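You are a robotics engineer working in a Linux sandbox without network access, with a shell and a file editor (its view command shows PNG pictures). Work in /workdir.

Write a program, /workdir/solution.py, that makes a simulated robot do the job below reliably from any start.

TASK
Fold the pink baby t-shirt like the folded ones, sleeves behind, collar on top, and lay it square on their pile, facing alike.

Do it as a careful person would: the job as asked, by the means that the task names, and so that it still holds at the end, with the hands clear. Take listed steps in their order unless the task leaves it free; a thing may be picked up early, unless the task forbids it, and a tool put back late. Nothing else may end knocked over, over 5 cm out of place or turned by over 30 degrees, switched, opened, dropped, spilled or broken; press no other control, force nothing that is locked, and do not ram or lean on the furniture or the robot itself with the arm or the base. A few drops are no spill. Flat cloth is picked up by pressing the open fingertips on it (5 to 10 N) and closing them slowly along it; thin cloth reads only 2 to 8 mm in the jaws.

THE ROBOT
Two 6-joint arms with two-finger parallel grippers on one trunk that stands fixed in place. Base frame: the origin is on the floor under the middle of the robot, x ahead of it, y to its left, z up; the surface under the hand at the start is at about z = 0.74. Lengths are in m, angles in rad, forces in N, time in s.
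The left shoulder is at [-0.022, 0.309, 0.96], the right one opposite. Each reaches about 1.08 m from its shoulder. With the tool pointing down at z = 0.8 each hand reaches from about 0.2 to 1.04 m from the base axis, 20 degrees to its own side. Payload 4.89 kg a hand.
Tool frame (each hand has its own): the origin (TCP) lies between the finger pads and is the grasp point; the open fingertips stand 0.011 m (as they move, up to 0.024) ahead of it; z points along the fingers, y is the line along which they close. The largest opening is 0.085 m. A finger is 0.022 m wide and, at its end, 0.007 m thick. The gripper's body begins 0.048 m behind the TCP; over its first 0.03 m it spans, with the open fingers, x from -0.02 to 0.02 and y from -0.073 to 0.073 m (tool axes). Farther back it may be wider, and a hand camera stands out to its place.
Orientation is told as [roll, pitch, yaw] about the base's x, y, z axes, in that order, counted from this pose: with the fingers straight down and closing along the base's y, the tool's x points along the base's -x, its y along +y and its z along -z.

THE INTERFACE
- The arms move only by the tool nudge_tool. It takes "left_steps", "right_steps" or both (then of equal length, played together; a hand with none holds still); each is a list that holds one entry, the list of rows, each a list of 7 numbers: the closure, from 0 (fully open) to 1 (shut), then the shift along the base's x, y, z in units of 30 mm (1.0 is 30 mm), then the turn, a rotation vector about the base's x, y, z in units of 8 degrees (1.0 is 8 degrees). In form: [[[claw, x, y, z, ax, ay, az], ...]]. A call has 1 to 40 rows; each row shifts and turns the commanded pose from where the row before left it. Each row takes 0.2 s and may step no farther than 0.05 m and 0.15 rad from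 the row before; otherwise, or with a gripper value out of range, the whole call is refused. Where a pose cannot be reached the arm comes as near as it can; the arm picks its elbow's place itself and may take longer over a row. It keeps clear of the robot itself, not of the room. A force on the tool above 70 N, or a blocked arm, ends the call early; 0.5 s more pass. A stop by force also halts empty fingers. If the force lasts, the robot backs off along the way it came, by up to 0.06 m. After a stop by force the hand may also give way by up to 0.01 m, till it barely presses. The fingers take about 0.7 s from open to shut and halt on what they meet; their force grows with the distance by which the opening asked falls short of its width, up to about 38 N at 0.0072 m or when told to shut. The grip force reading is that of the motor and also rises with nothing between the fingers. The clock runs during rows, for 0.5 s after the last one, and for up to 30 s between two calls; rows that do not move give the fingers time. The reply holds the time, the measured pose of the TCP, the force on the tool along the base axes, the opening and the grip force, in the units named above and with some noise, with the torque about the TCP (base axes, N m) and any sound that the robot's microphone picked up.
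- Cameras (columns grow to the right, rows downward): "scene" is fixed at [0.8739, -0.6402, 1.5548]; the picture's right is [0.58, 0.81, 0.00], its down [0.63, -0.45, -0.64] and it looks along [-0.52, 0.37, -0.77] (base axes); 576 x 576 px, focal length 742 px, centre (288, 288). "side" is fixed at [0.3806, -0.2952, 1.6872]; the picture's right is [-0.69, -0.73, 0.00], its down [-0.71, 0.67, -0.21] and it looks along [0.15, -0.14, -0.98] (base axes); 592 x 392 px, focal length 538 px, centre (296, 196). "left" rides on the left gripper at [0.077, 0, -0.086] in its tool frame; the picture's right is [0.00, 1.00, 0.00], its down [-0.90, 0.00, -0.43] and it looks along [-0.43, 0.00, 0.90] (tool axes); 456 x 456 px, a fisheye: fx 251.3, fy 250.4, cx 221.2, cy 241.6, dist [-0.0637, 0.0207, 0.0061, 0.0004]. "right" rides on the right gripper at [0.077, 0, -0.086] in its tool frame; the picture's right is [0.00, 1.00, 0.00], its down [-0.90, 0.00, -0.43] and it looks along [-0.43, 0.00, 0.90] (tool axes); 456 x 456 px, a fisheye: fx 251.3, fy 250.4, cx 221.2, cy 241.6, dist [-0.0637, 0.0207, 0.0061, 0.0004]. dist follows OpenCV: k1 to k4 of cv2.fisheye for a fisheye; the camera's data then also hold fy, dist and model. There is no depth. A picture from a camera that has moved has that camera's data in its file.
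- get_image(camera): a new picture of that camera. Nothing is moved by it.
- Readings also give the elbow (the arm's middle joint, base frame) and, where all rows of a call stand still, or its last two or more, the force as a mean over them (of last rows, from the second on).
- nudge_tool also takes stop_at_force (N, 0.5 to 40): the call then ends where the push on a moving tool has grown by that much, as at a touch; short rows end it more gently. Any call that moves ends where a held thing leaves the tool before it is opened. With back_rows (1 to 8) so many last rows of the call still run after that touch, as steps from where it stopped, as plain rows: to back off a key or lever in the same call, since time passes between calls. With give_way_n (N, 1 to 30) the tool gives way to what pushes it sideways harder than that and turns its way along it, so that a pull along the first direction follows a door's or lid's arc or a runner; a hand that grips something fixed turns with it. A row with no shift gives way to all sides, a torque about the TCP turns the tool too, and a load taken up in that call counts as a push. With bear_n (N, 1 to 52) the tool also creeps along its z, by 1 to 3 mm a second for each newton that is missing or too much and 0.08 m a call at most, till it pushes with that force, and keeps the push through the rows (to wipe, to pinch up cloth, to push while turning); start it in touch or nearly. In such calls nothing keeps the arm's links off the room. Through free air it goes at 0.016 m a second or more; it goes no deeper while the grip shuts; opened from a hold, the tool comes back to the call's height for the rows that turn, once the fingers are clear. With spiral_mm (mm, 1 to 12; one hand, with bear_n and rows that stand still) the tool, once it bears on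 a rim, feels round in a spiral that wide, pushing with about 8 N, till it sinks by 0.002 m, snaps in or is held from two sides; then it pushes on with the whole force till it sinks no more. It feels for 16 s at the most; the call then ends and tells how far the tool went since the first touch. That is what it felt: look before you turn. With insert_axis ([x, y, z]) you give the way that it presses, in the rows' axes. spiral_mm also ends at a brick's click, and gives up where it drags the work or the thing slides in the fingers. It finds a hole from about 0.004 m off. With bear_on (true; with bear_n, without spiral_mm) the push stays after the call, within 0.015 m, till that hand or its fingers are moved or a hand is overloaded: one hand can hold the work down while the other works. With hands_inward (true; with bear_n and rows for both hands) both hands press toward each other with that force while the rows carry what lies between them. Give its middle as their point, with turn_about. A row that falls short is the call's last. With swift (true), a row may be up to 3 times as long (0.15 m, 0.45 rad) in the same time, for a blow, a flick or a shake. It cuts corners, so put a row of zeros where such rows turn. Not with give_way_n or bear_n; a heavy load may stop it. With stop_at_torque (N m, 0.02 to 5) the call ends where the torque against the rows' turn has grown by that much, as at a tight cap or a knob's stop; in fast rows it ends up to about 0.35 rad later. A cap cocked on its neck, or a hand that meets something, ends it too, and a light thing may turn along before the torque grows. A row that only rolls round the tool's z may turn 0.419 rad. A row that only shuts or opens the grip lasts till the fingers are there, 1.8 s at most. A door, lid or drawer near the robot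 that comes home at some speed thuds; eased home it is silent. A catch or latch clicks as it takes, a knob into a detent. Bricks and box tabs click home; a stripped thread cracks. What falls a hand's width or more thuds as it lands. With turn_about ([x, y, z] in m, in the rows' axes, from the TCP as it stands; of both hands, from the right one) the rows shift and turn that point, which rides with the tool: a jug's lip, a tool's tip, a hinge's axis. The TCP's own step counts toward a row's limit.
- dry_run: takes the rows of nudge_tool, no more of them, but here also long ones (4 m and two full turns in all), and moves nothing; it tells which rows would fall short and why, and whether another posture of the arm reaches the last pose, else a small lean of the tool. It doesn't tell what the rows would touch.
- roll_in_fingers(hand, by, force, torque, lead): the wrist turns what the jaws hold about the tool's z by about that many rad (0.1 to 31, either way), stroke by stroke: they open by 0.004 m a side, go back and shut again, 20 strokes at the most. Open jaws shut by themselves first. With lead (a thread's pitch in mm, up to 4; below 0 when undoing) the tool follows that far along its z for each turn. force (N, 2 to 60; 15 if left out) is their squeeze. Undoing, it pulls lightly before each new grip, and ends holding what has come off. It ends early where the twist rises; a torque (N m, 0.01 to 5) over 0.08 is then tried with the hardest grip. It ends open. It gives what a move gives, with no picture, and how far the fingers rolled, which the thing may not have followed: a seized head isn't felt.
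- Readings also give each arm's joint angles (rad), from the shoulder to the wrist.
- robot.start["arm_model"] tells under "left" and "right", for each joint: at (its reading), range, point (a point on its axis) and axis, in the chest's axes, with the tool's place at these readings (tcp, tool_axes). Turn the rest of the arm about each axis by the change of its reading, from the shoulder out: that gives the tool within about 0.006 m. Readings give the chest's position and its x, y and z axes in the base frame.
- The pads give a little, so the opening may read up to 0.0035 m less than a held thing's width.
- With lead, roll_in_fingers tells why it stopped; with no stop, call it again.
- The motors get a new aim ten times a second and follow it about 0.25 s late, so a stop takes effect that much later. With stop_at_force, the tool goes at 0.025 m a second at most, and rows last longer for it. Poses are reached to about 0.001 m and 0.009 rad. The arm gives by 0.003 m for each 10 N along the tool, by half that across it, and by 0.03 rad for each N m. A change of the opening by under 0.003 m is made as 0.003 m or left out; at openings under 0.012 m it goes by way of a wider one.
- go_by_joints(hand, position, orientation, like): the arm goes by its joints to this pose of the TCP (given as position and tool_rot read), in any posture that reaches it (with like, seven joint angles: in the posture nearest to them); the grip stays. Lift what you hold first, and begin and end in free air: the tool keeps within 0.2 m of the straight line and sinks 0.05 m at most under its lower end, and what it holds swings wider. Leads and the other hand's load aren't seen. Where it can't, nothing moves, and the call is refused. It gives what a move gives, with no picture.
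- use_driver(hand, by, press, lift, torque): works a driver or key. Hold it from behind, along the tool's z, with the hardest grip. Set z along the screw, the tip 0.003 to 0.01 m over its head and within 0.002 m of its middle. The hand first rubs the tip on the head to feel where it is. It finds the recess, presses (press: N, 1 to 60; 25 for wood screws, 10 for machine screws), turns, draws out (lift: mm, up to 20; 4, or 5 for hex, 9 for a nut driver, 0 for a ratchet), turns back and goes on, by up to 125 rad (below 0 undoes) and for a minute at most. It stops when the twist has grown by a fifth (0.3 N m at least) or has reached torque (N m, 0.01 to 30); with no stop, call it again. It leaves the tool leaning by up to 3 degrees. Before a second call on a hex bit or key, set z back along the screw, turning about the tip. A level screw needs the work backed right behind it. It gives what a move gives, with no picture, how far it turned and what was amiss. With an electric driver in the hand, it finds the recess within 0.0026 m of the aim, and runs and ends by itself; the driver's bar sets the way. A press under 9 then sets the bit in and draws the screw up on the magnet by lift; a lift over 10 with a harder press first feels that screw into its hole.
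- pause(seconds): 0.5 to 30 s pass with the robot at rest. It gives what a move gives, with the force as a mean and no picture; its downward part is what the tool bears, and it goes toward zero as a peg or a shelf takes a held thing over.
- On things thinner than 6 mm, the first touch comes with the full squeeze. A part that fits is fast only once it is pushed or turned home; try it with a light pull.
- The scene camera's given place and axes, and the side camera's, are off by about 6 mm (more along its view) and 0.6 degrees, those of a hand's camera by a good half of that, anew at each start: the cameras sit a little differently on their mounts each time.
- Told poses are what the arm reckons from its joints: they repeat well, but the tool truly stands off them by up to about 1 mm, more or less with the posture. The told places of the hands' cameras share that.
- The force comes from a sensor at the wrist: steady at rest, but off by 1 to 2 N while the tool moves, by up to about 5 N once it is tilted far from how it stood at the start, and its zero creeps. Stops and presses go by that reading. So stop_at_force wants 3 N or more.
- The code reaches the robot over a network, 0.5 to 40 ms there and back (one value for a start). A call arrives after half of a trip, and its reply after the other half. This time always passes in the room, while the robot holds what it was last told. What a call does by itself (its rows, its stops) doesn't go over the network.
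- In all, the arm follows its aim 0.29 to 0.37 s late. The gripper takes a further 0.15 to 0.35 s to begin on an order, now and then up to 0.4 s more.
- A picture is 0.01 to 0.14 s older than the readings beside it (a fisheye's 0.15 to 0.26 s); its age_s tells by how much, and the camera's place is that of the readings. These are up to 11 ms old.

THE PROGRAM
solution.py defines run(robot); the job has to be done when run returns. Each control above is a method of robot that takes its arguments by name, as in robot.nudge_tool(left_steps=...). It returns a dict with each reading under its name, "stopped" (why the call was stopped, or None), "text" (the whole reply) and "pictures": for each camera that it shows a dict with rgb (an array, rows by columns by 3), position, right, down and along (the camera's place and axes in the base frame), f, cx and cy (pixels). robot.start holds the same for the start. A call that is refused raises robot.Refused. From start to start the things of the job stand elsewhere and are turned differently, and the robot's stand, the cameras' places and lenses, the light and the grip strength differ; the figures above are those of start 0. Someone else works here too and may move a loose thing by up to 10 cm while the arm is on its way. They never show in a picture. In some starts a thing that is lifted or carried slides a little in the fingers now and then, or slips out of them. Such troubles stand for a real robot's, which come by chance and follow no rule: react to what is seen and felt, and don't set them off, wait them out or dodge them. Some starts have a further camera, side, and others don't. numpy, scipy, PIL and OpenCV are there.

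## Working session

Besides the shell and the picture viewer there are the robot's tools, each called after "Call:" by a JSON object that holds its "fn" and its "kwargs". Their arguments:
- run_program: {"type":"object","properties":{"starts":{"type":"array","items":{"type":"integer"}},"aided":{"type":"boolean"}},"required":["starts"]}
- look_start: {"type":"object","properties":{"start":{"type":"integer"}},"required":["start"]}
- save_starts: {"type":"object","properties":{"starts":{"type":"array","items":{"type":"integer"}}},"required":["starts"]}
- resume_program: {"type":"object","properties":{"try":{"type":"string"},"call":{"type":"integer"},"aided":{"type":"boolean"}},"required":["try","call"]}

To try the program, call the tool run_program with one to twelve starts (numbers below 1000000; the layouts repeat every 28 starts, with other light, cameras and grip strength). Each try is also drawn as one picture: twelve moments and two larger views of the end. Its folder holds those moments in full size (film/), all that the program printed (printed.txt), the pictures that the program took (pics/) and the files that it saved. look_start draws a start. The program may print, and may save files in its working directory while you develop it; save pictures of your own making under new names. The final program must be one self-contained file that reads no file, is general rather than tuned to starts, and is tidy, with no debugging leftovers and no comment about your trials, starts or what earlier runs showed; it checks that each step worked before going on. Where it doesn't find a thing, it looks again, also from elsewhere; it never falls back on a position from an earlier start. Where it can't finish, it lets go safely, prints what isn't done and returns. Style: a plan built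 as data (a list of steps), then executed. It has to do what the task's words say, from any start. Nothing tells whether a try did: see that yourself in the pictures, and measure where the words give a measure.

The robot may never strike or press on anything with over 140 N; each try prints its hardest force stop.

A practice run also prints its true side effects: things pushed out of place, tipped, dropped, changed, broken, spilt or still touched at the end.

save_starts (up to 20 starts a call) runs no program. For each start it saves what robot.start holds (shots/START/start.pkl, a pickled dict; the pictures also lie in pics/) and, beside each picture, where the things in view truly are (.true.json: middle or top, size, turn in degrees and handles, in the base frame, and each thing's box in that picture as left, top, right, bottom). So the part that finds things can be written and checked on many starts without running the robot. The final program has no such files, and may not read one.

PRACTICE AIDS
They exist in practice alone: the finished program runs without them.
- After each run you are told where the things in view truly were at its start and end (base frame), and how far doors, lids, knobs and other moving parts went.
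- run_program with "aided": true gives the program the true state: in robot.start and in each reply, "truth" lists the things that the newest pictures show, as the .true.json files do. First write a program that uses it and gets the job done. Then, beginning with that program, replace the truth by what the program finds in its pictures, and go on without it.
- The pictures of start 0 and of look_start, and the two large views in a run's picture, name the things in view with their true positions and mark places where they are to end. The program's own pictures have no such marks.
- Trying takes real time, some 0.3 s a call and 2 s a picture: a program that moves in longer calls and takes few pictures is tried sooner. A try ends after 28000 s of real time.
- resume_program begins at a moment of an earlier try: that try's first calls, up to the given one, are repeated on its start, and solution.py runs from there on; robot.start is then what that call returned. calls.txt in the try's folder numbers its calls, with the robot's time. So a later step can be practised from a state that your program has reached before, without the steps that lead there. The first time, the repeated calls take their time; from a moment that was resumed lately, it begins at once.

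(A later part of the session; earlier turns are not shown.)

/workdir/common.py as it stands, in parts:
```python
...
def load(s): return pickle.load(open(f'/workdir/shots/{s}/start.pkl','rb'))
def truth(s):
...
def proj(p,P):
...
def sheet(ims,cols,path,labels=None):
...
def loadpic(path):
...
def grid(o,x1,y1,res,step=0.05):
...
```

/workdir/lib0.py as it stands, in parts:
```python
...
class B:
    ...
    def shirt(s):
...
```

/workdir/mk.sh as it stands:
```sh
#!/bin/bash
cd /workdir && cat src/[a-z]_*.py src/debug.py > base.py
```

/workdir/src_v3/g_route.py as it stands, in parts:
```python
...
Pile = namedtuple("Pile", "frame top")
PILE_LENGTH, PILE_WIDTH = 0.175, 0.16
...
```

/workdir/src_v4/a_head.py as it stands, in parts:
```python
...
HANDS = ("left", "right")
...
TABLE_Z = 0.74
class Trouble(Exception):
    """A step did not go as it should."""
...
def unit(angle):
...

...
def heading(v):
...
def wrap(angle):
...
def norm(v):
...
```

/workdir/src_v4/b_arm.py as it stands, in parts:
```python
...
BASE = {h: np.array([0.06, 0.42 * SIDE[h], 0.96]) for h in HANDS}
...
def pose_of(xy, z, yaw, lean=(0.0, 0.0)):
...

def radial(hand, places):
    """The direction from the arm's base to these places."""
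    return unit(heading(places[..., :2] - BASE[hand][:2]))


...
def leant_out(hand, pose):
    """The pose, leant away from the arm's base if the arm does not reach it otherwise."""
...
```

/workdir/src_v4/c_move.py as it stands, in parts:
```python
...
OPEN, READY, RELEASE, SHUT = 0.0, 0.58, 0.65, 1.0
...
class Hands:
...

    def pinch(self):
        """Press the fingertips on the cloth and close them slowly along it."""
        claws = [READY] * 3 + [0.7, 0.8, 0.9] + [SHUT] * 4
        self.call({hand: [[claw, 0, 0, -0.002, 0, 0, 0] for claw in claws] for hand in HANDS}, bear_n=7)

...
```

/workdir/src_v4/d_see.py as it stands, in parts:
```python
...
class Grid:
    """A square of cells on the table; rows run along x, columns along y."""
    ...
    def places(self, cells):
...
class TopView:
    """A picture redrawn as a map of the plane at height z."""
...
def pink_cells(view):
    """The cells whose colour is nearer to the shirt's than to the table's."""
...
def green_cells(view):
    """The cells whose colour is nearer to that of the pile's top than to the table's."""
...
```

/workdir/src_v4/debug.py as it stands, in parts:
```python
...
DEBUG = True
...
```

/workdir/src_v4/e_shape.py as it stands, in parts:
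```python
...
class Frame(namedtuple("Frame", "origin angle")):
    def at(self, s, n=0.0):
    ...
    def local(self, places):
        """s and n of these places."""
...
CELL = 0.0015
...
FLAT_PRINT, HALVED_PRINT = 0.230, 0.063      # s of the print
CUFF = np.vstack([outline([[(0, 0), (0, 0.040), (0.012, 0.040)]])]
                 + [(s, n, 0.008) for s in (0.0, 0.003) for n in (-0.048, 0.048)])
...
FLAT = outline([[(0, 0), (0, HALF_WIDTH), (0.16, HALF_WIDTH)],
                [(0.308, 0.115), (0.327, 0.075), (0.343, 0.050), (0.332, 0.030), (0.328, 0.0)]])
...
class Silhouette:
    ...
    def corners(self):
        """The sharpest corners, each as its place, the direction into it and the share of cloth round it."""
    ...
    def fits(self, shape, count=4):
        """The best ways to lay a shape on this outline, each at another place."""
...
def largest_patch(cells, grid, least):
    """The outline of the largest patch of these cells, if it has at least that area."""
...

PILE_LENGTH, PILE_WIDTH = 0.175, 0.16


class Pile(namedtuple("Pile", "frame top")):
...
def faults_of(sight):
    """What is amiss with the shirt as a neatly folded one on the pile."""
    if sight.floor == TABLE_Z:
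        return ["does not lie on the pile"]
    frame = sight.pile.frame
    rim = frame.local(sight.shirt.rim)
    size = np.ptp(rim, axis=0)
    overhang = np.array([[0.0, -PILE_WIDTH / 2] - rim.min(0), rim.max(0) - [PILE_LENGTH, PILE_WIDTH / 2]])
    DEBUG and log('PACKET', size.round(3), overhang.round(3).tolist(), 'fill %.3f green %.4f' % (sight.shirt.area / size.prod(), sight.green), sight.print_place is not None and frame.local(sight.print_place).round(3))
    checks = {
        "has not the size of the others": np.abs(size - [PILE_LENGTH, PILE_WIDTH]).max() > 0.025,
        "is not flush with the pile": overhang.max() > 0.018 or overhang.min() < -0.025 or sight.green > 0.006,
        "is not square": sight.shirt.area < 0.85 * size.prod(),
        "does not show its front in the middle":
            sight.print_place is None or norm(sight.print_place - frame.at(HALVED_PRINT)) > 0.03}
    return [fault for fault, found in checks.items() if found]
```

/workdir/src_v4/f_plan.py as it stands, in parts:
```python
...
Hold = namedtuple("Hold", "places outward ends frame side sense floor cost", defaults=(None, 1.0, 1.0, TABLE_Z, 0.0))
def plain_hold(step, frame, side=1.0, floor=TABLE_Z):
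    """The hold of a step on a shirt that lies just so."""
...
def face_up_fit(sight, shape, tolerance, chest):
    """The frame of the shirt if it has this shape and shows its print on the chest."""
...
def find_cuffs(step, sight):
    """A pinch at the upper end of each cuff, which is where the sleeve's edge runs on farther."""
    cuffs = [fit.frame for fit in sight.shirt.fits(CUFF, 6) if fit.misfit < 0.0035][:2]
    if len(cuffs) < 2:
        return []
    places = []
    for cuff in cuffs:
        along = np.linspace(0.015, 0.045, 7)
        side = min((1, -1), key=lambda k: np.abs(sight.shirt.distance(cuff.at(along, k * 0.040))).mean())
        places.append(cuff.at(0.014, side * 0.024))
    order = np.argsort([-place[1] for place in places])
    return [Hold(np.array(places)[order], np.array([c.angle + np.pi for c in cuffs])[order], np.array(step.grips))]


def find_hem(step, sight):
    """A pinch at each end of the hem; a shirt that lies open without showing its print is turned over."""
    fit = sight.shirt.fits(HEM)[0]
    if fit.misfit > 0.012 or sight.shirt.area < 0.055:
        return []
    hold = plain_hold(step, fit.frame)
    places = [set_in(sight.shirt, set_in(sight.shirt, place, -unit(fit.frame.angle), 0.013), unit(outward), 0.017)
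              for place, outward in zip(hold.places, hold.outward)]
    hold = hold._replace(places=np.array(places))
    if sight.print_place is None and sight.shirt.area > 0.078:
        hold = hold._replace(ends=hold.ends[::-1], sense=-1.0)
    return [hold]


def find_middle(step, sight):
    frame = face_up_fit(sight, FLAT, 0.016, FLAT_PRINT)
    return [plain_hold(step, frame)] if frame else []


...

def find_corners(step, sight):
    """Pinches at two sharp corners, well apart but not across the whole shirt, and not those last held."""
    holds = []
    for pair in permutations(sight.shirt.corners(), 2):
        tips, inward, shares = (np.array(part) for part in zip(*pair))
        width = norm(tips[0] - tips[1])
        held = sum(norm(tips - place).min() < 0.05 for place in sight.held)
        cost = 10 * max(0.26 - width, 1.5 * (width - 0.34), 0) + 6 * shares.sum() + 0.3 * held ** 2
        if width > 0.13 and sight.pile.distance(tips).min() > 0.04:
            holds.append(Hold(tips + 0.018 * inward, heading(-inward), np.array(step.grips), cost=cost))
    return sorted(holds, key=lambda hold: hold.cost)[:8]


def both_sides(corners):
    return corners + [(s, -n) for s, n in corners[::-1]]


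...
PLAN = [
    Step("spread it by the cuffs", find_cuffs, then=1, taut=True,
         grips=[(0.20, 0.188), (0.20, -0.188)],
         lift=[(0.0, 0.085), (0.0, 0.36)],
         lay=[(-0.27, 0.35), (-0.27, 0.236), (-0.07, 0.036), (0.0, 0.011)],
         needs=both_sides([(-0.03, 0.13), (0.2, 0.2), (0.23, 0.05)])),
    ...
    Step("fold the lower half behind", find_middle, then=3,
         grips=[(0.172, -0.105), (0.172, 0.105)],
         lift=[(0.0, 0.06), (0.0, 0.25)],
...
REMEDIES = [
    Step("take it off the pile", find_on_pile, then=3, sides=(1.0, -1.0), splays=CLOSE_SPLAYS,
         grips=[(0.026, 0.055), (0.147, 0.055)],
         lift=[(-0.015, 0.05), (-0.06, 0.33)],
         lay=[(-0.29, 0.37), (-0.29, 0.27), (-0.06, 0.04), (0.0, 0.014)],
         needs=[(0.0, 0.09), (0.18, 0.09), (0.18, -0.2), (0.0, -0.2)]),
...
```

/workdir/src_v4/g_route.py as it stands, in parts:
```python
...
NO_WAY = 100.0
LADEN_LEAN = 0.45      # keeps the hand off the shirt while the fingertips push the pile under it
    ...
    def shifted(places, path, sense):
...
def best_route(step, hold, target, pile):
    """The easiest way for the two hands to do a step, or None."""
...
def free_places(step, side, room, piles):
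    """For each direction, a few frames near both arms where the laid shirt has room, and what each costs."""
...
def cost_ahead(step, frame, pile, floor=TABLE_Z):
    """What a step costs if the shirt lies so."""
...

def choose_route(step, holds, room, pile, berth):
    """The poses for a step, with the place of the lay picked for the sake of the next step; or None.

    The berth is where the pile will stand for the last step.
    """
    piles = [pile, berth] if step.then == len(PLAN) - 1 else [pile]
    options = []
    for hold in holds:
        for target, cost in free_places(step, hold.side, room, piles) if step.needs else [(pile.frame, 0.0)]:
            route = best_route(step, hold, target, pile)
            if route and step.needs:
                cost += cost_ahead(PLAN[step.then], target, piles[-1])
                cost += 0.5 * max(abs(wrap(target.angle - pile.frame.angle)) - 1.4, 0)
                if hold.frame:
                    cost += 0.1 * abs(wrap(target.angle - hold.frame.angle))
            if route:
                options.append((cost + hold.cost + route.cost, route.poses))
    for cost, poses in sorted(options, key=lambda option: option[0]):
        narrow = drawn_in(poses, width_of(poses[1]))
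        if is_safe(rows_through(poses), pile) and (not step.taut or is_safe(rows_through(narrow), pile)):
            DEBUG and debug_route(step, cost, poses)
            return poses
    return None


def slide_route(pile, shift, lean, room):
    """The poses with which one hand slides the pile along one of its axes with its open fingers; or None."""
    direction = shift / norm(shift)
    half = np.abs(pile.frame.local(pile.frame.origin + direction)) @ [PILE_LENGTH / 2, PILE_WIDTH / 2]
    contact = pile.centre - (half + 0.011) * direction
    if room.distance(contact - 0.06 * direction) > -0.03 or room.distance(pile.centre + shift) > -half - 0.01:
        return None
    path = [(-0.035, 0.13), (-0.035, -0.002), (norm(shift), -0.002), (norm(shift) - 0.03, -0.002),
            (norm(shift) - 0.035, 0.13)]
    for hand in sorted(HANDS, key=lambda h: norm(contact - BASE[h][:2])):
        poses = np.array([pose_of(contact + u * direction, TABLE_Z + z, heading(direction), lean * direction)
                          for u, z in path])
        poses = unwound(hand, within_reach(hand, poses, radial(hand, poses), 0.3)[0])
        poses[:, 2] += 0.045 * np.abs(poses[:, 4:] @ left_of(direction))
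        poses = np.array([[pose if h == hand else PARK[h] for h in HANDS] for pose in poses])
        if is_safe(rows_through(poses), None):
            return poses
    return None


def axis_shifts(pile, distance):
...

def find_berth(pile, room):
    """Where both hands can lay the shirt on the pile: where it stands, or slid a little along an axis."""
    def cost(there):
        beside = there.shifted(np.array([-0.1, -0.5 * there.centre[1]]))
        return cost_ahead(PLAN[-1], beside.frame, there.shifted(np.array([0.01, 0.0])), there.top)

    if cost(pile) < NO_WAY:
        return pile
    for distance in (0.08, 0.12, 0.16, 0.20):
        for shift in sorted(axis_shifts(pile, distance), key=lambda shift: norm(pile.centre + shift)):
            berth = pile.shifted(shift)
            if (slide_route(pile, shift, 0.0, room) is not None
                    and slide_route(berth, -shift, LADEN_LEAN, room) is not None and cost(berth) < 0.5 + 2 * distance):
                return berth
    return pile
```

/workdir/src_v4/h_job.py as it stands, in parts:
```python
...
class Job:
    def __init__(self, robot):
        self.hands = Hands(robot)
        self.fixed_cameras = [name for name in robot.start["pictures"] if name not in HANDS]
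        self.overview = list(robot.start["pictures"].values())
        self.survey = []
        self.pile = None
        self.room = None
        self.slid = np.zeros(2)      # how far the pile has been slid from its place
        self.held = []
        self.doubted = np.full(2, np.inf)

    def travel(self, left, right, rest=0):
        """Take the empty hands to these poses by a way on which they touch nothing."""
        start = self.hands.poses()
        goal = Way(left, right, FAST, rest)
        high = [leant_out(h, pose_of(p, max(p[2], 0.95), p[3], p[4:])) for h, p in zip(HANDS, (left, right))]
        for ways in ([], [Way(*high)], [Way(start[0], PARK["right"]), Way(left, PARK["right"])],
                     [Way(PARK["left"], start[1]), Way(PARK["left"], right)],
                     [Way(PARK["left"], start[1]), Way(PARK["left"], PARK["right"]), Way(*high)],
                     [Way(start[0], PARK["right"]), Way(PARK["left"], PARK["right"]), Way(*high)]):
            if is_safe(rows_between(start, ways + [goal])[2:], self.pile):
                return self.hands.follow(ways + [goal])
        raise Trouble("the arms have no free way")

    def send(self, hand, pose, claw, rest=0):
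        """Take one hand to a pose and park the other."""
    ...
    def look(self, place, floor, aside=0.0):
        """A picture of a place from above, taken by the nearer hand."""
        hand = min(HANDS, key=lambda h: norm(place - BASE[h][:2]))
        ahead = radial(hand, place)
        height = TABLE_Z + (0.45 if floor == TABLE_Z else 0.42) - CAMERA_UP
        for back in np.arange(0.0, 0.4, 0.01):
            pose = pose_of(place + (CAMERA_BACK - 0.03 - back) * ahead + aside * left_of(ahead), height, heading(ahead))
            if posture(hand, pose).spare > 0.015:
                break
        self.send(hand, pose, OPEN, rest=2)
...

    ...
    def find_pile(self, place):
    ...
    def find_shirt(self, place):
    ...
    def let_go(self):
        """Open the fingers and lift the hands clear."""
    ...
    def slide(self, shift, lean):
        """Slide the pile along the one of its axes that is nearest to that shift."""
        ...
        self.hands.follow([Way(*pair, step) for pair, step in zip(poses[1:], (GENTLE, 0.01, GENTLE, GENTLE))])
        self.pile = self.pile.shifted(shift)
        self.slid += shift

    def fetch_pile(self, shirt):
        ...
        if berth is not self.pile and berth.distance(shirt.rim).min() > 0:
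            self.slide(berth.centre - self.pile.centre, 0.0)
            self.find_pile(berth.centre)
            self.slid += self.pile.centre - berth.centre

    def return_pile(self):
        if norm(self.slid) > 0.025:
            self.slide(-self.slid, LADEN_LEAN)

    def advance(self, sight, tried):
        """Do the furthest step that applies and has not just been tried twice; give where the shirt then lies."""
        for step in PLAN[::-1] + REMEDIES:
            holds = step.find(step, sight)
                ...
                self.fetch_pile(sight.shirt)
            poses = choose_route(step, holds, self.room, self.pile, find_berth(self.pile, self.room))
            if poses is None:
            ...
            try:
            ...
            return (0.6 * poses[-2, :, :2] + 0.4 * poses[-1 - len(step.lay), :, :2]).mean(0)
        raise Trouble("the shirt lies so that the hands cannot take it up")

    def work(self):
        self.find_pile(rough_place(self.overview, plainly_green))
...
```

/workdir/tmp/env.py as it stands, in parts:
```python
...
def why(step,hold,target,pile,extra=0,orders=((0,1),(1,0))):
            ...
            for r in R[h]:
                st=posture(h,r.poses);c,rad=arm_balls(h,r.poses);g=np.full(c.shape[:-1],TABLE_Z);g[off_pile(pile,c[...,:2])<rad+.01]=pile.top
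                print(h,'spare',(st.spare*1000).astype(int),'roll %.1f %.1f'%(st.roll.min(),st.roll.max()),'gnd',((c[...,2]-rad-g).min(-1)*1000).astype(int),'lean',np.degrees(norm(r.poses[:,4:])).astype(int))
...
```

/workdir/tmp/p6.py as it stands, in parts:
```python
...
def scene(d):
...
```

View /workdir/tmp/a.png

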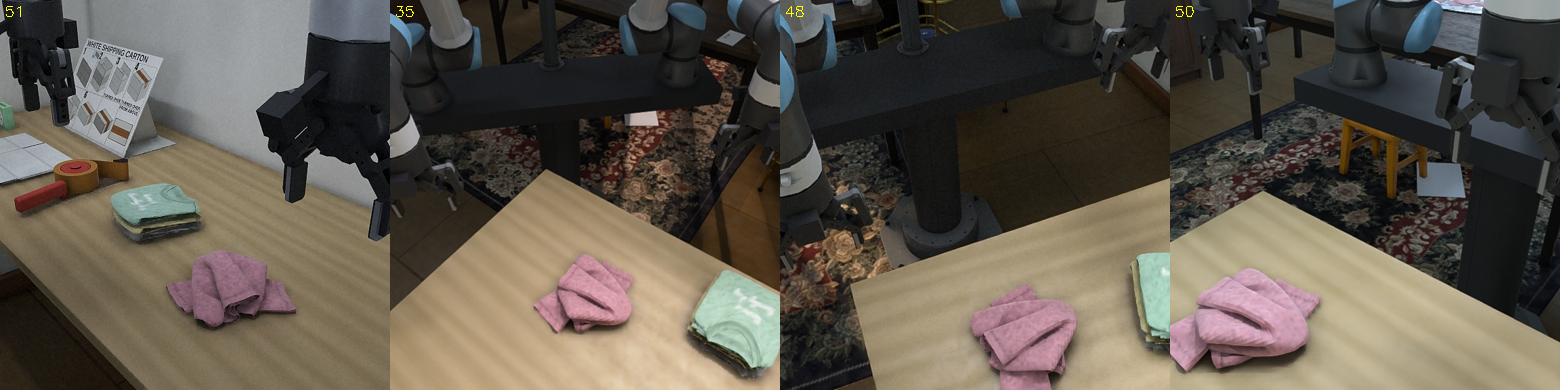

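```bash
cd /workdir; python - <<'E'
import re
def sub(f,a,b):
    s=open(f).read();assert s.count(a)==1,(f,a,s.count(a));open(f,'w').write(s.replace(a,b))
g='src/g_route.py'
s=open(g).read()
s=s[:s.index('def find_berth')]+'''def find_berth(pile, room):
    """Where both hands can lay the shirt on the pile: where it stands, or slid a little along an axis."""
    def cost(shift, turn):
        centre, angle = pile.centre + shift + [0.01, 0.0], pile.frame.angle + turn
        there = Pile(Frame(centre - PILE_LENGTH / 2 * unit(angle), angle), pile.top)
        return cost_ahead(PLAN[-1], there.shifted(np.array([-0.1, -0.5 * centre[1]])).frame, there, pile.top)

    if cost(0.0, 0.0) < NO_WAY:
        return pile
    options = [(NO_WAY, pile)]
    for distance in (0.08, 0.12, 0.16, 0.20, 0.24):
        for shift in sorted(axis_shifts(pile, distance), key=lambda shift: norm(pile.centre + shift))[:2]:
            berth = pile.shifted(shift)
            ways = slide_route(pile, shift, 0.0, room), slide_route(berth, -shift, LADEN_LEAN, room)
            if all(way is not None for way in ways):
                options.append((np.mean([cost(shift, turn) for turn in (-0.1, 0.0, 0.1)]) + 3 * distance, berth))
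    return min(options, key=lambda option: option[0])[1]
'''
open(g,'w').write(s)
sub(g,'''def choose_route(step, holds, room, pile, berth):
    """The poses for a step, with the place of the lay picked for the sake of the next step; or None.

    The berth is where the pile will stand for the last step.
    """
    piles = [pile, berth] if''','''def choose_route(step, holds, room, pile):
    """The poses for a step, with the place of the lay picked for the sake of the next step; or None."""
    piles = [pile, find_berth(pile, room)] if''')
sub(g,'''    path = [(-0.035, 0.13), (-0.035, -0.002), (norm(shift), -0.002), (norm(shift) - 0.03, -0.002),
            (norm(shift) - 0.035, 0.13)]
''','''    stroke = norm(shift) + 0.04 * lean      # leaning fingers first go in under the pile's round edge
    path = [(-0.035, 0.13), (-0.035, -0.002), (stroke, -0.002), (stroke - 0.04, -0.002), (stroke - 0.05, 0.13)]
''')
sub('src/h_job.py','self.pile, find_berth(self.pile, self.room))','self.pile)')
sub('src/f_plan.py','''    frame = face_up_fit(sight, FLAT, 0.016, FLAT_PRINT)
    return [plain_hold(step, frame)] if frame else []
''','''    """Pinches on the line of the cross fold, measured from the print."""
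    frame = face_up_fit(sight, FLAT, 0.016, FLAT_PRINT)
    if frame is None:
        return []
    return [plain_hold(step, frame._replace(origin=frame.at(frame.local(sight.print_place)[0] - FLAT_PRINT)))]
''')
sub('src/f_plan.py','grips=[(0.172, -0.105), (0.172, 0.105)]','grips=[(0.168, -0.105), (0.168, 0.105)]')
E
./mk.sh; cd tmp; cat > p8.py <<'E'
from p6 import *
for n in (35,48,50,51):
    d=f'../runs/038_start{n}'
    pile,room,S,pics=scene(d)
    t=time.time();b=find_berth(pile,room);print(n,b.centre-pile.centre,norm(b.centre-pile.centre),time.time()-t)
    t=time.time();choose_route(PLAN[2],find_middle(PLAN[2],S[2]),room,pile);print(time.time()-t)
pile,room,S,pics=scene('../runs/038_start41')
print(S[0].shirt.fits(CUFF,6), find_cuffs(PLAN[0],S[0]))
E
python p8.py
```

```text
35 [-0.113 -0.113] 0.16 0.3764989376068115
ROUTE fold the lower half behind: cost 0.77 pinch [[0.642, 0.041], [0.749, -0.139]] end [[0.816, -0.004], [0.613, -0.058]] lean pinch [0. 0.] max [28.  0.] end [0. 0.] gap 0.035
1.6296448707580566
48 [-0.043 -0.112] 0.12000000000000001 0.8161203861236572
ROUTE fold the lower half behind: cost 1.15 pinch [[0.742, -0.014], [0.851, -0.193]] end [[0.834, -0.089], [0.652, -0.194]] lean pinch [0. 0.] max [56.  0.] end [6. 0.] gap 0.053
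2.6105287075042725
50 [-0.115 -0.164] 0.2 1.034334421157837
ROUTE fold the lower half behind: cost 0.64 pinch [[0.716, 0.094], [0.714, -0.116]] end [[0.794, -0.029], [0.612, -0.134]] lean pinch [0. 0.] max [33.  0.] end [0. 0.] gap 0.060
2.6848535537719727
51 [-0.042 -0.236] 0.23999999999999996 0.9860646724700928
ROUTE fold the lower half behind: cost 1.05 pinch [[0.712, 0.09], [0.705, -0.12]] end [[0.836, -0.044], [0.633, -0.098]] lean pinch [0. 0.] max [38.  0.] end [0. 0.] gap 0.040
2.7474770545959473
[Fit(frame=Frame(origin=array([ 0.833, -0.349]), angle=np.float64(-2.968609972594491)), misfit=np.float64(0.0011667137620970608)), Fit(frame=Frame(origin=array([ 0.629, -0.359]), angle=np.float64(0.44793097527827364)), misfit=np.float64(0.00237369880748447)), Fit(frame=Frame(origin=array([ 0.805, -0.302]), angle=np.float64(-2.324650199000205)), misfit=np.float64(0.005355945110321045)), Fit(frame=Frame(origin=array([ 0.66 , -0.409]), angle=np.float64(0.7007623540410615)), misfit=np.float64(0.006015526224393397)), Fit(frame=Frame(origin=array([ 0.747, -0.259]), angle=np.float64(-2.1033770640198073)), misfit=np.float64(0.007370462365564889)), Fit(frame=Frame(origin=array([ 0.714, -0.425]), angle=np.float64(1.9118767682174385)), misfit=np.float64(0.00775784159824252))] [Hold(places=array([[ 0.631, -0.331],
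       [ 0.824, -0.375]]), outward=array([3.59 , 0.173]), ends=array([[ 0.2  ,  0.188],
       [ 0.2  , -0.188]]), frame=None, side=1.0, sense=1.0, floor=0.74, cost=0.0)]
```

```bash
cd /workdir/tmp; sed -i 's/off_pile(pile,c\[...,:2\])/pile.distance(c[...,:2])/' env.py; cat > p8.py <<'E'
from p6 import *
pile,room,S,pics=scene('../runs/038_start41')
step=PLAN[0];hold=find_cuffs(step,S[0])[0]
T=list(free_places(step,1.0,room,[pile]))
print(len(T),sum(best_route(step,hold,t,pile) is not None for t,c in T))
t=min(T,key=lambda t:abs(wrap(t[0].angle-0.5)))[0];print(t)
why(step,hold,t,pile)
why(step,hold,t,pile,0.2)
why(step,hold,t,pile,0.35)
E
python p8.py
```

```text
96 0
Frame(origin=array([ 0.584, -0.431]), angle=np.float64(0.5235987755982988))
left spare [-33 -26  31  19  21  17  27  53  88  74  65] roll -0.4 1.2 gnd [ 80  15  94 157 157 157 157 157  46  15  84] lean [ 0  0 14 28 18  9  4  0  0  0  0]
left spare [-33 -26  31  19  21  17  27  53  88  74  65] roll -3.6 -1.9 gnd [ 80  15  94 157 157 157 157 157  46  15  84] lean [ 0  0 14 28 18  9  4  0  0  0  0]
right spare [145 153 142  39  86 135 186 252 177 123 110] roll 2.4 3.4 gnd [ 80  15  94 157 157 157 157 157  46  21  89] lean [0 0 0 0 0 0 0 0 0 0 0]
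right spare [145 153 142  39  86 135 186 252 177 123 110] roll -0.8 0.3 gnd [ 80  15  94 157 157 157 157 157  46  21  89] lean [0 0 0 0 0 0 0 0 0 0 0]
gap [-30 -30  31  78  72  72  79  84 192 200 201]
gap [-30 -30  31  78  72  72  79  84 192 200 201]
gap [-30 -30  31  78  72  72  79  84 191 199 199]
gap [-30 -30  31  78  72  72  79  84 166 165 166]
left spare [-22 -16  18  29  32  20  61 110 141 126 117] roll -0.5 1.3 gnd [ 79  14  93 157 157 157 157 157  40  14  83] lean [11 11 16 32 22 11 11 11 11 11 11]
left spare [-22 -16  18  29  32  20  61 110 141 126 117] roll -3.6 -1.9 gnd [ 79  14  93 157 157 157 157 157  45  14  83] lean [11 11 16 32 22 11 11 11 11 11 11]
right spare [ 88  97  85  30  32  86 144 207 140  89  75] roll 2.4 3.4 gnd [ 79  14  94 157 157 157 157 157  45  20  89] lean [11 11 11  2 11 11 11 11 11 11 11]
right spare [ 88  97  85  30  32  86 144 207 140  89  75] roll -0.7 0.3 gnd [ 79  14  94 157 157 157 157 157  45  20  89] lean [11 11 11  2 11 11 11 11 11 11 11]
gap [ 38  47  72  26   6  26  67  81 221 239 229]
gap [ 38  47  72  26   6  26  67  81 221 239 229]
gap [ 38  47  72  26   6  26  67  81 221 239 229]
gap [ 38  47  72  26   6  26  67  81 212 212 212]
left spare [-16 -11  23  15  34  58 103 152 178 160 154] roll -0.5 1.3 gnd [ 78  13  92 157 157 157 157 157  24   0  68] lean [20 20 23 33 26 20 20 20 20 20 20]
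left spare [-16 -11  23  15  34  58 103 152 178 160 154] roll -3.6 -1.8 gnd [ 78  13  92 157 157 157 157 157  35  10  79] lean [20 20 23 33 26 20 20 20 20 20 20]
right spare [ 46  55  43  12  15  51 114 174 111  62  49] roll 2.5 3.4 gnd [ 78  13  93 157 157 157 157 157  44  19  88] lean [20 20 20  6 15 20 20 20 20 20 20]
right spare [ 46  55  43  12  15  51 114 174 111  62  49] roll -0.7 0.3 gnd [ 78  13  93 157 157 157 157 157  44  19  88] lean [20 20 20  6 15 20 20 20 20 20 20]
gap [ 14  35  14 -23 -25   5  67  89 235 259 248]
gap [ 14  35  14 -23 -25   5  67  89 235 259 248]
gap [ 14  35  14 -23 -25   5  67  89 235 259 248]
gap [ 14  35  14 -23 -25   5  67  89 235 250 248]
```

```bash
cd /workdir/tmp; cat > mk51.py <<'E'
from p6 import *
out=[]
for d in ['../runs/038_start51','../runs/038_start41']:
    log=open(d+'/log.txt').read().split('\n')
    pile,room,S,pics=scene(d)
    high=[p for p in pics if p['position'][2]>1.175]
    held=[];k=0;last=None
    for l in log:
        if l.startswith('   call 1 rows'): held=np.array([eval(x)[:2] for x in re.findall(r'\| [lr] (\[.*?\])',l)])
        if l.startswith('SIGHT'):
            last=k;k+=1
        if l.startswith('ROUTE') and last is not None:
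            out.append((S[last]._replace(held=held),high[last],room));last=None
    if last is not None and last<len(S): out.append((S[last]._replace(held=held),high[last],room))
pickle.dump(out,open('states51.pkl','wb'));print(len(out))
E
python mk51.py; cat > p9.py <<'E'
from env import *
base.debug_sight=lambda *a:None
out=pickle.load(open(sys.argv[1] if len(sys.argv)>1 else 'states51.pkl','rb'))
ims=[];lab=[]
for k,(s,p,room) in enumerate(out):
    g=Grid(s.shirt.centre,.26,.002);im=np.ascontiguousarray(np.clip(TopView(p,g,.746).rgb,0,255).astype('u1'))
    px=lambda q:tuple(int(v) for v in ((q-g.origin)/g.cell)[::-1])
    for tip,inw,sh in s.shirt.corners(): cv2.circle(im,px(tip),3,(0,0,0),1)
    for q in s.held: cv2.circle(im,px(q),4,(0,255,255),-1)
    step=[st for st in PLAN[::-1]+REMEDIES if st.find(st,s)]
    if step:
        H=step[0].find(step[0],s)
        H2=find_corners(REMEDIES[1],s)
        if H2: cv2.line(im,px(H2[0].places[0]),px(H2[0].places[1]),(0,0,255),1)
        if step[0] is not REMEDIES[1]: cv2.line(im,px(H[0].places[0]),px(H[0].places[1]),(255,255,0),1)
    ims.append(im[::-1,::-1]);lab.append(f"{k} {step[0].name[-12:] if step else ''} {H2[0].cost if H2 else 9:.1f}")
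sheet(ims,6,'a.png',lab)
E
cd ..; python - <<'E'
f='src/f_plan.py';s=open(f).read()
a=s.index('def find_corners');b=s.index('def both_sides')
s=s[:a]+'''def find_corners(step, sight):
    """Pinches at two sharp corners, best at the ends of a straight edge as long as the hem; not those last held."""
    holds = []
    for pair in permutations(sight.shirt.corners(), 2):
        tips, inward, shares = (np.array(part) for part in zip(*pair))
        width = norm(tips[0] - tips[1])
        crooked = np.abs(sight.shirt.distance(np.linspace(*tips, 20))).mean()
        held = sum(norm(tips - place).min() < 0.05 for place in sight.held)
        cost = 30 * max(abs(width - 0.255) - 0.015, 0) + 150 * min(crooked, 0.02) + 10 * shares.sum() + 5 * (held == 2)
        if width > 0.13 and sight.pile.distance(tips).min() > 0.04:
            holds.append(Hold(tips + 0.018 * inward, heading(-inward), np.array(step.grips), cost=cost))
    return sorted(holds, key=lambda hold: hold.cost)[:8]


'''+s[b:]
open(f,'w').write(s)
E
./mk.sh; cd tmp; python p9.py
```

```text
30
```

View /workdir/tmp/a.png

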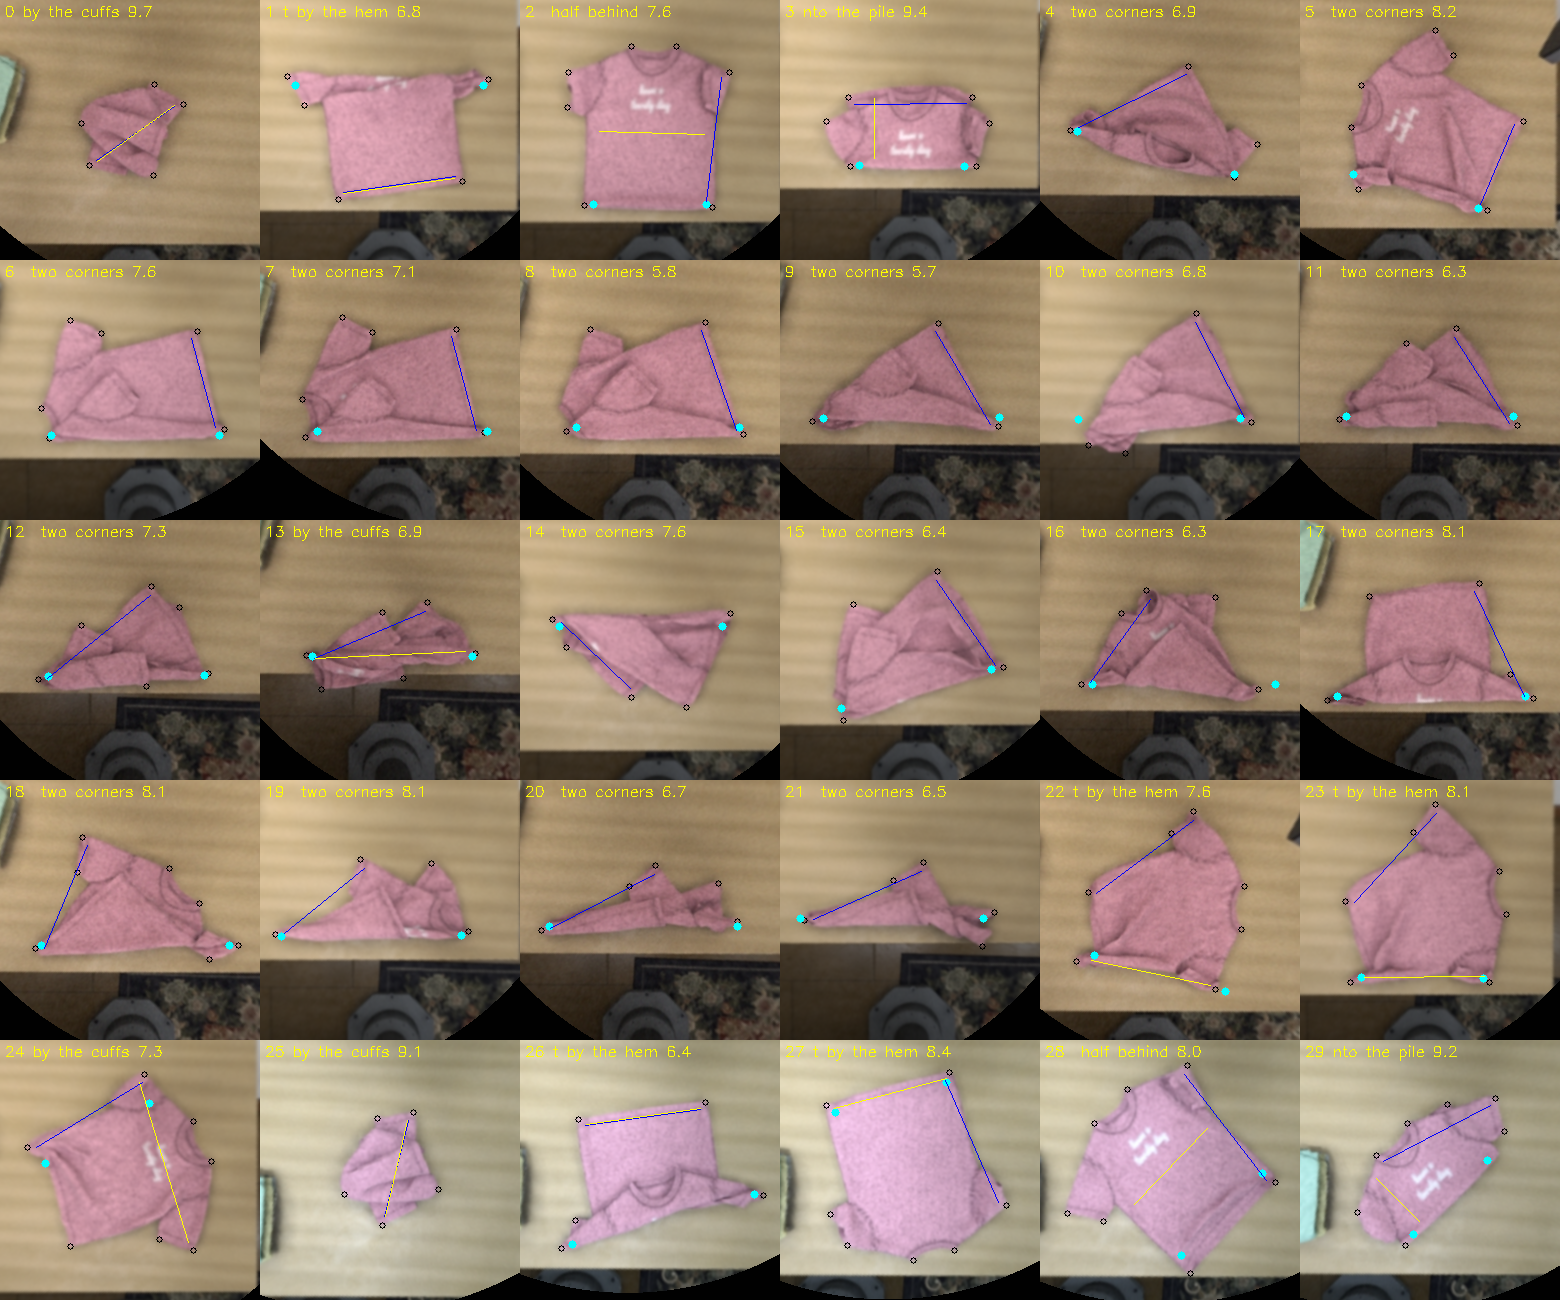

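```bash
cd /workdir; python - <<'E'
f='src/f_plan.py';s=open(f).read()
a=s.index('def find_corners');b=s.index('def both_sides')
s=s[:a]+'''def find_corners(step, sight):
    """Pinches at two corners, best at the ends of a straight edge as long as the hem; not those last held."""
    holds = []
    for pair in permutations(sight.shirt.corners(), 2):
        tips, inward, shares = (np.array(part) for part in zip(*pair))
        width = norm(tips[0] - tips[1])
        edge = sight.shirt.distance(np.linspace(*tips, 20))
        crooked = min(np.abs(edge).mean() + edge.max(), 0.04)
        again = all(norm(tips - place).min() < 0.05 for place in sight.held)
        cost = 40 * max(abs(width - 0.235) - 0.035, 0) + 100 * crooked + 20 * np.maximum(shares - 0.3, 0).sum()
        if width > 0.13 and sight.pile.distance(tips).min() > 0.04:
            holds.append(Hold(tips + 0.018 * inward, heading(-inward), np.array(step.grips), cost=cost + 6 * again))
    return sorted(holds, key=lambda hold: hold.cost)[:8]


'''+s[b:]
s=s.replace("if fit.misfit > 0.012 or sight.shirt.area < 0.055","if fit.misfit > 0.009 or sight.shirt.area < 0.055")
open(f,'w').write(s)
E
./mk.sh; cd tmp; python p9.py
```

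```text
(no output)
```

View /workdir/tmp/a.png

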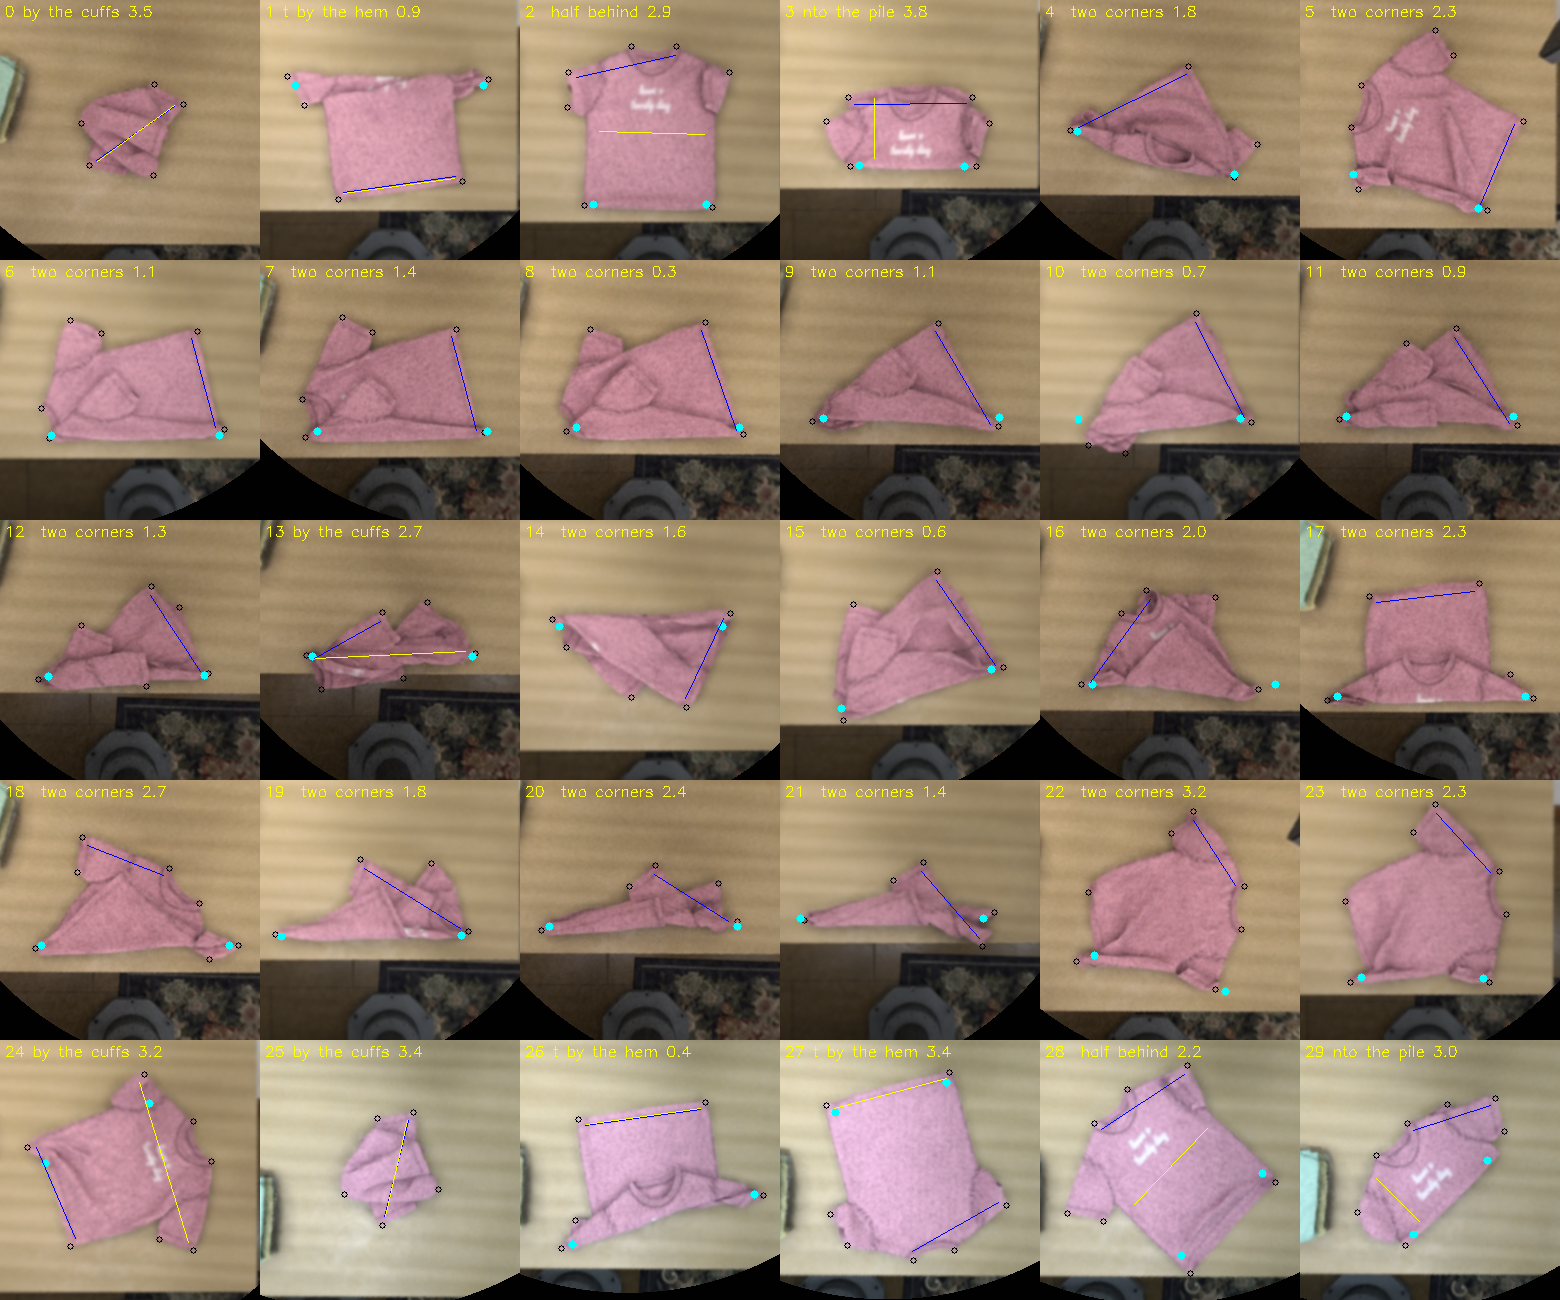

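```bash
cd /workdir; python - <<'E'
def sub(f,a,b):
    s=open(f).read();assert s.count(a)==1,(f,a,s.count(a));open(f,'w').write(s.replace(a,b))
f='src/f_plan.py'
sub(f,'''    return [Hold(np.array(places)[order], np.array([c.angle + np.pi for c in cuffs])[order], np.array(step.grips))]
''','''    outward = np.array([cuff.angle + np.pi for cuff in cuffs])
    return [Hold(np.array(places)[order], outward[order] + twist, np.array(step.grips), cost=2 * abs(twist))
            for twist in (0.0, -0.5, 0.5)]
''')
sub(f,"cost = 40 * max(abs(width - 0.235) - 0.035, 0) + 100 * crooked + 20 * np.maximum(shares - 0.3, 0).sum()","cost = 80 * max(abs(width - 0.235) - 0.035, 0) + 200 * crooked + 40 * np.maximum(shares - 0.3, 0).sum()")
sub(f,"cost + 6 * again","cost + 12 * again")
E
./mk.sh; cd tmp; cat > p10.py <<'E'
from p6 import *
import copy
base.debug_route=lambda st,c,p:print('%.1f'%c,end=' ')
def moved(s,d):
    sh=copy.copy(s.shirt);sh.grid=copy.copy(sh.grid);sh.grid.origin=sh.grid.origin+d;sh.rim=sh.rim+d;sh.centre=sh.centre+d
    return s._replace(shirt=sh)
for n in (41,49,31,29,48):
    pile,room,S,pics=scene(f'../runs/038_start{n}')
    print('==',n,S[0].shirt.centre)
    for d in [(0,0),(0,-.1),(.07,-.07),(.1,0),(-.07,-.07),(-.1,0),(.07,.07)]:
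        s=moved(S[0],np.array(d));print('  ',d,end=' ')
        for st in (PLAN[0],REMEDIES[1]):
            t=time.time();r=choose_route(st,st.find(st,s),room,pile);print(st.name[:6],r is not None,'%.0fs'%(time.time()-t),end=' | ')
            if r is not None: break
        print()
E
python p10.py
```

```text
== 41 [ 0.725 -0.339]
   (0, 0) 1.6 spread True 2s | 
   (0, -0.1) spread False 2s | shake  False 5s | 
   (0.07, -0.07) spread False 2s | shake  False 6s | 
   (0.1, 0) 3.1 spread True 2s | 
   (-0.07, -0.07) 2.2 spread True 2s | 
   (-0.1, 0) 0.6 spread True 3s | 
   (0.07, 0.07) 1.3 spread True 3s | 
== 49 [ 0.761 -0.355]
   (0, 0) 1.2 spread True 2s | 
   (0, -0.1) spread False 2s | 20.6 shake  True 6s | 
   (0.07, -0.07) spread False 2s | shake  False 6s | 
   (0.1, 0) 2.8 spread True 2s | 
   (-0.07, -0.07) 1.9 spread True 2s | 
   (-0.1, 0) 0.5 spread True 3s | 
   (0.07, 0.07) 0.8 spread True 2s | 
== 31 [ 0.619 -0.335]
   (0, 0) 0.4 spread True 3s | 
   (0, -0.1) 1.6 spread True 2s | 
   (0.07, -0.07) 1.6 spread True 2s | 
   (0.1, 0) 0.5 spread True 3s | 
   (-0.07, -0.07) 0.5 spread True 3s | 
   (-0.1, 0) 0.4 spread True 3s | 
   (0.07, 0.07) 0.3 spread True 3s | 
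== 29 [ 0.788 -0.252]
   (0, 0) 0.5 spread True 3s | 
   (0, -0.1) 1.8 spread True 3s | 
   (0.07, -0.07) 2.2 spread True 2s | 
   (0.1, 0) 1.3 spread True 2s | 
   (-0.07, -0.07) 0.4 spread True 3s | 
   (-0.1, 0) 0.4 spread True 3s | 
   (0.07, 0.07) 0.6 spread True 3s | 
== 48 [ 0.798 -0.073]
   (0, 0) 0.5 spread True 3s | 
   (0, -0.1) 0.5 spread True 3s | 
   (0.07, -0.07) 0.6 spread True 3s | 
   (0.1, 0) 0.8 spread True 3s | 
   (-0.07, -0.07) 0.5 spread True 3s | 
   (-0.1, 0) 0.5 spread True 3s | 
   (0.07, 0.07) 0.9 spread True 3s | 
```

```bash
cd /workdir; python - <<'E'
def sub(f,a,b):
    s=open(f).read();assert s.count(a)==1,(f,a,s.count(a));open(f,'w').write(s.replace(a,b))
f='src/h_job.py'
sub(f,'''        self.slid = np.zeros(2)      # how far the pile has been slid from its place
''','''        self.home = None      # where the pile stood, once it has been slid away
''')
sub(f,'''        self.pile = self.pile.shifted(shift)
        self.slid += shift
''','''        self.pile = self.pile.shifted(shift)
''')
sub(f,'''            self.slide(berth.centre - self.pile.centre, 0.0)
            self.find_pile(berth.centre)
            self.slid += self.pile.centre - berth.centre

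    def return_pile(self):
        if norm(self.slid) > 0.025:
            self.slide(-self.slid, LADEN_LEAN)
''','''            self.home = self.pile.centre if self.home is None else self.home
            self.slide(berth.centre - self.pile.centre, 0.0)
            self.find_pile(berth.centre)

    def return_pile(self):
        """Slide the pile back till it is seen where it stood."""
        slides = 0
        while self.home is not None and norm(self.home - self.pile.centre) > 0.03:
            if slides == 3:
                raise Trouble("the pile is not back in its place")
            slides += 1
            self.slide(self.home - self.pile.centre, LADEN_LEAN)
            place, top = self.pile.centre, self.pile.top
            view = TopView(self.look(place, top), Grid(place, 0.25, CELL), top + 0.01)
            shape = largest_patch(pink_cells(view) | green_cells(view), view.grid, 0.012)
            if shape is None:
                raise Trouble("the pile is not to be seen")
            self.pile = self.pile.shifted(shape.centre - place)
            DEBUG and log('PILE back', self.pile.centre - self.home)

    def draw_nearer(self, shirt):
        """Drag the shirt with one hand toward where both hands reach it, and give where it then lies."""
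        goals = shirt.centre + 0.15 * unit(np.arange(0.0, 2 * np.pi, 0.3))
        goals = goals[(self.room.distance(goals) < -0.1) & (self.pile.distance(goals) > 0.15)]
        if not len(goals) or self.pile.distance(shirt.centre) < 0.03:
            raise Trouble("the shirt lies so that the hands cannot take it up")
        goal = min(goals, key=lambda place: max(norm(place - BASE[h][:2]) for h in HANDS))
        hand = nearer_hand(shirt.centre)
        yaw = heading(radial(hand, shirt.centre))
        for height in (0.12, 0.025):
            self.send(hand, leant_out(hand, pose_of(shirt.centre, TABLE_Z + height, yaw)), READY)
        self.hands.pinch([hand])
        self.send(hand, leant_out(hand, pose_of(goal, TABLE_Z + 0.04, yaw)), SHUT)
        self.let_go()
        return goal
''')
sub(f,'''        raise Trouble("the shirt lies so that the hands cannot take it up")

    def work''','''        tried.append("draw it nearer")
        return self.draw_nearer(sight.shirt)

    def work''')
sub(f,'''        if norm(self.slid) > 0.025:
            self.return_pile()
            faults = faults_of(self.find_shirt(self.pile.centre))
            if faults:
                raise Trouble("with the pile back in its place, the shirt " + " and ".join(faults))
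''','''        if self.home is not None:
            self.return_pile()
            if self.find_shirt(self.pile.centre).green > MOST_GREEN:
                raise Trouble("the shirt has shifted on the pile while that was slid back")
''')
s=open(f).read().replace('min(HANDS, key=lambda h: norm(place - BASE[h][:2]))','nearer_hand(place)');open(f,'w').write(s)
sub('src/b_arm.py','''def radial(hand''','''def nearer_hand(place):
    return min(HANDS, key=lambda hand: norm(place - BASE[hand][:2]))


def radial(hand''')
sub('src/c_move.py','def pinch(self):','def pinch(self, hands=HANDS):')
sub('src/c_move.py','for claw in claws] for hand in HANDS}','for claw in claws] for hand in hands}')
sub('src/e_shape.py','sight.green > 0.006','sight.green > MOST_GREEN')
sub('src/e_shape.py','PILE_LENGTH, PILE_WIDTH = 0.175, 0.16\n','PILE_LENGTH, PILE_WIDTH = 0.175, 0.16\nMOST_GREEN = 0.006      # the area of the pile\'s top that may show beside the laid shirt\n')
E
./mk.sh; python - <<'E'
from common import *
import glob
ims=[];lab=[]
for s in (41,49,29,31,33,36,37,52):
    d=f'runs/038_start{s}'
    T=[t for t in truth(s%28) if 'folded' in t['name']];c=T[0]['centre'][:2]
    p=loadpic(sorted(glob.glob(d+'/pics/*scene.png'))[-1]);H=80
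    u=np.clip(proj(p,[*c,.8])[0].astype(int),H,576-H)
    ims.append(cv2.resize(np.clip(p['rgb'][u[1]-H:u[1]+H,u[0]-H:u[0]+H]*1.2,0,255).astype('u1'),(390,390),interpolation=cv2.INTER_CUBIC));lab.append(s)
sheet(ims,4,'tmp/a.png',lab)
E
```

```text
(no output)
```

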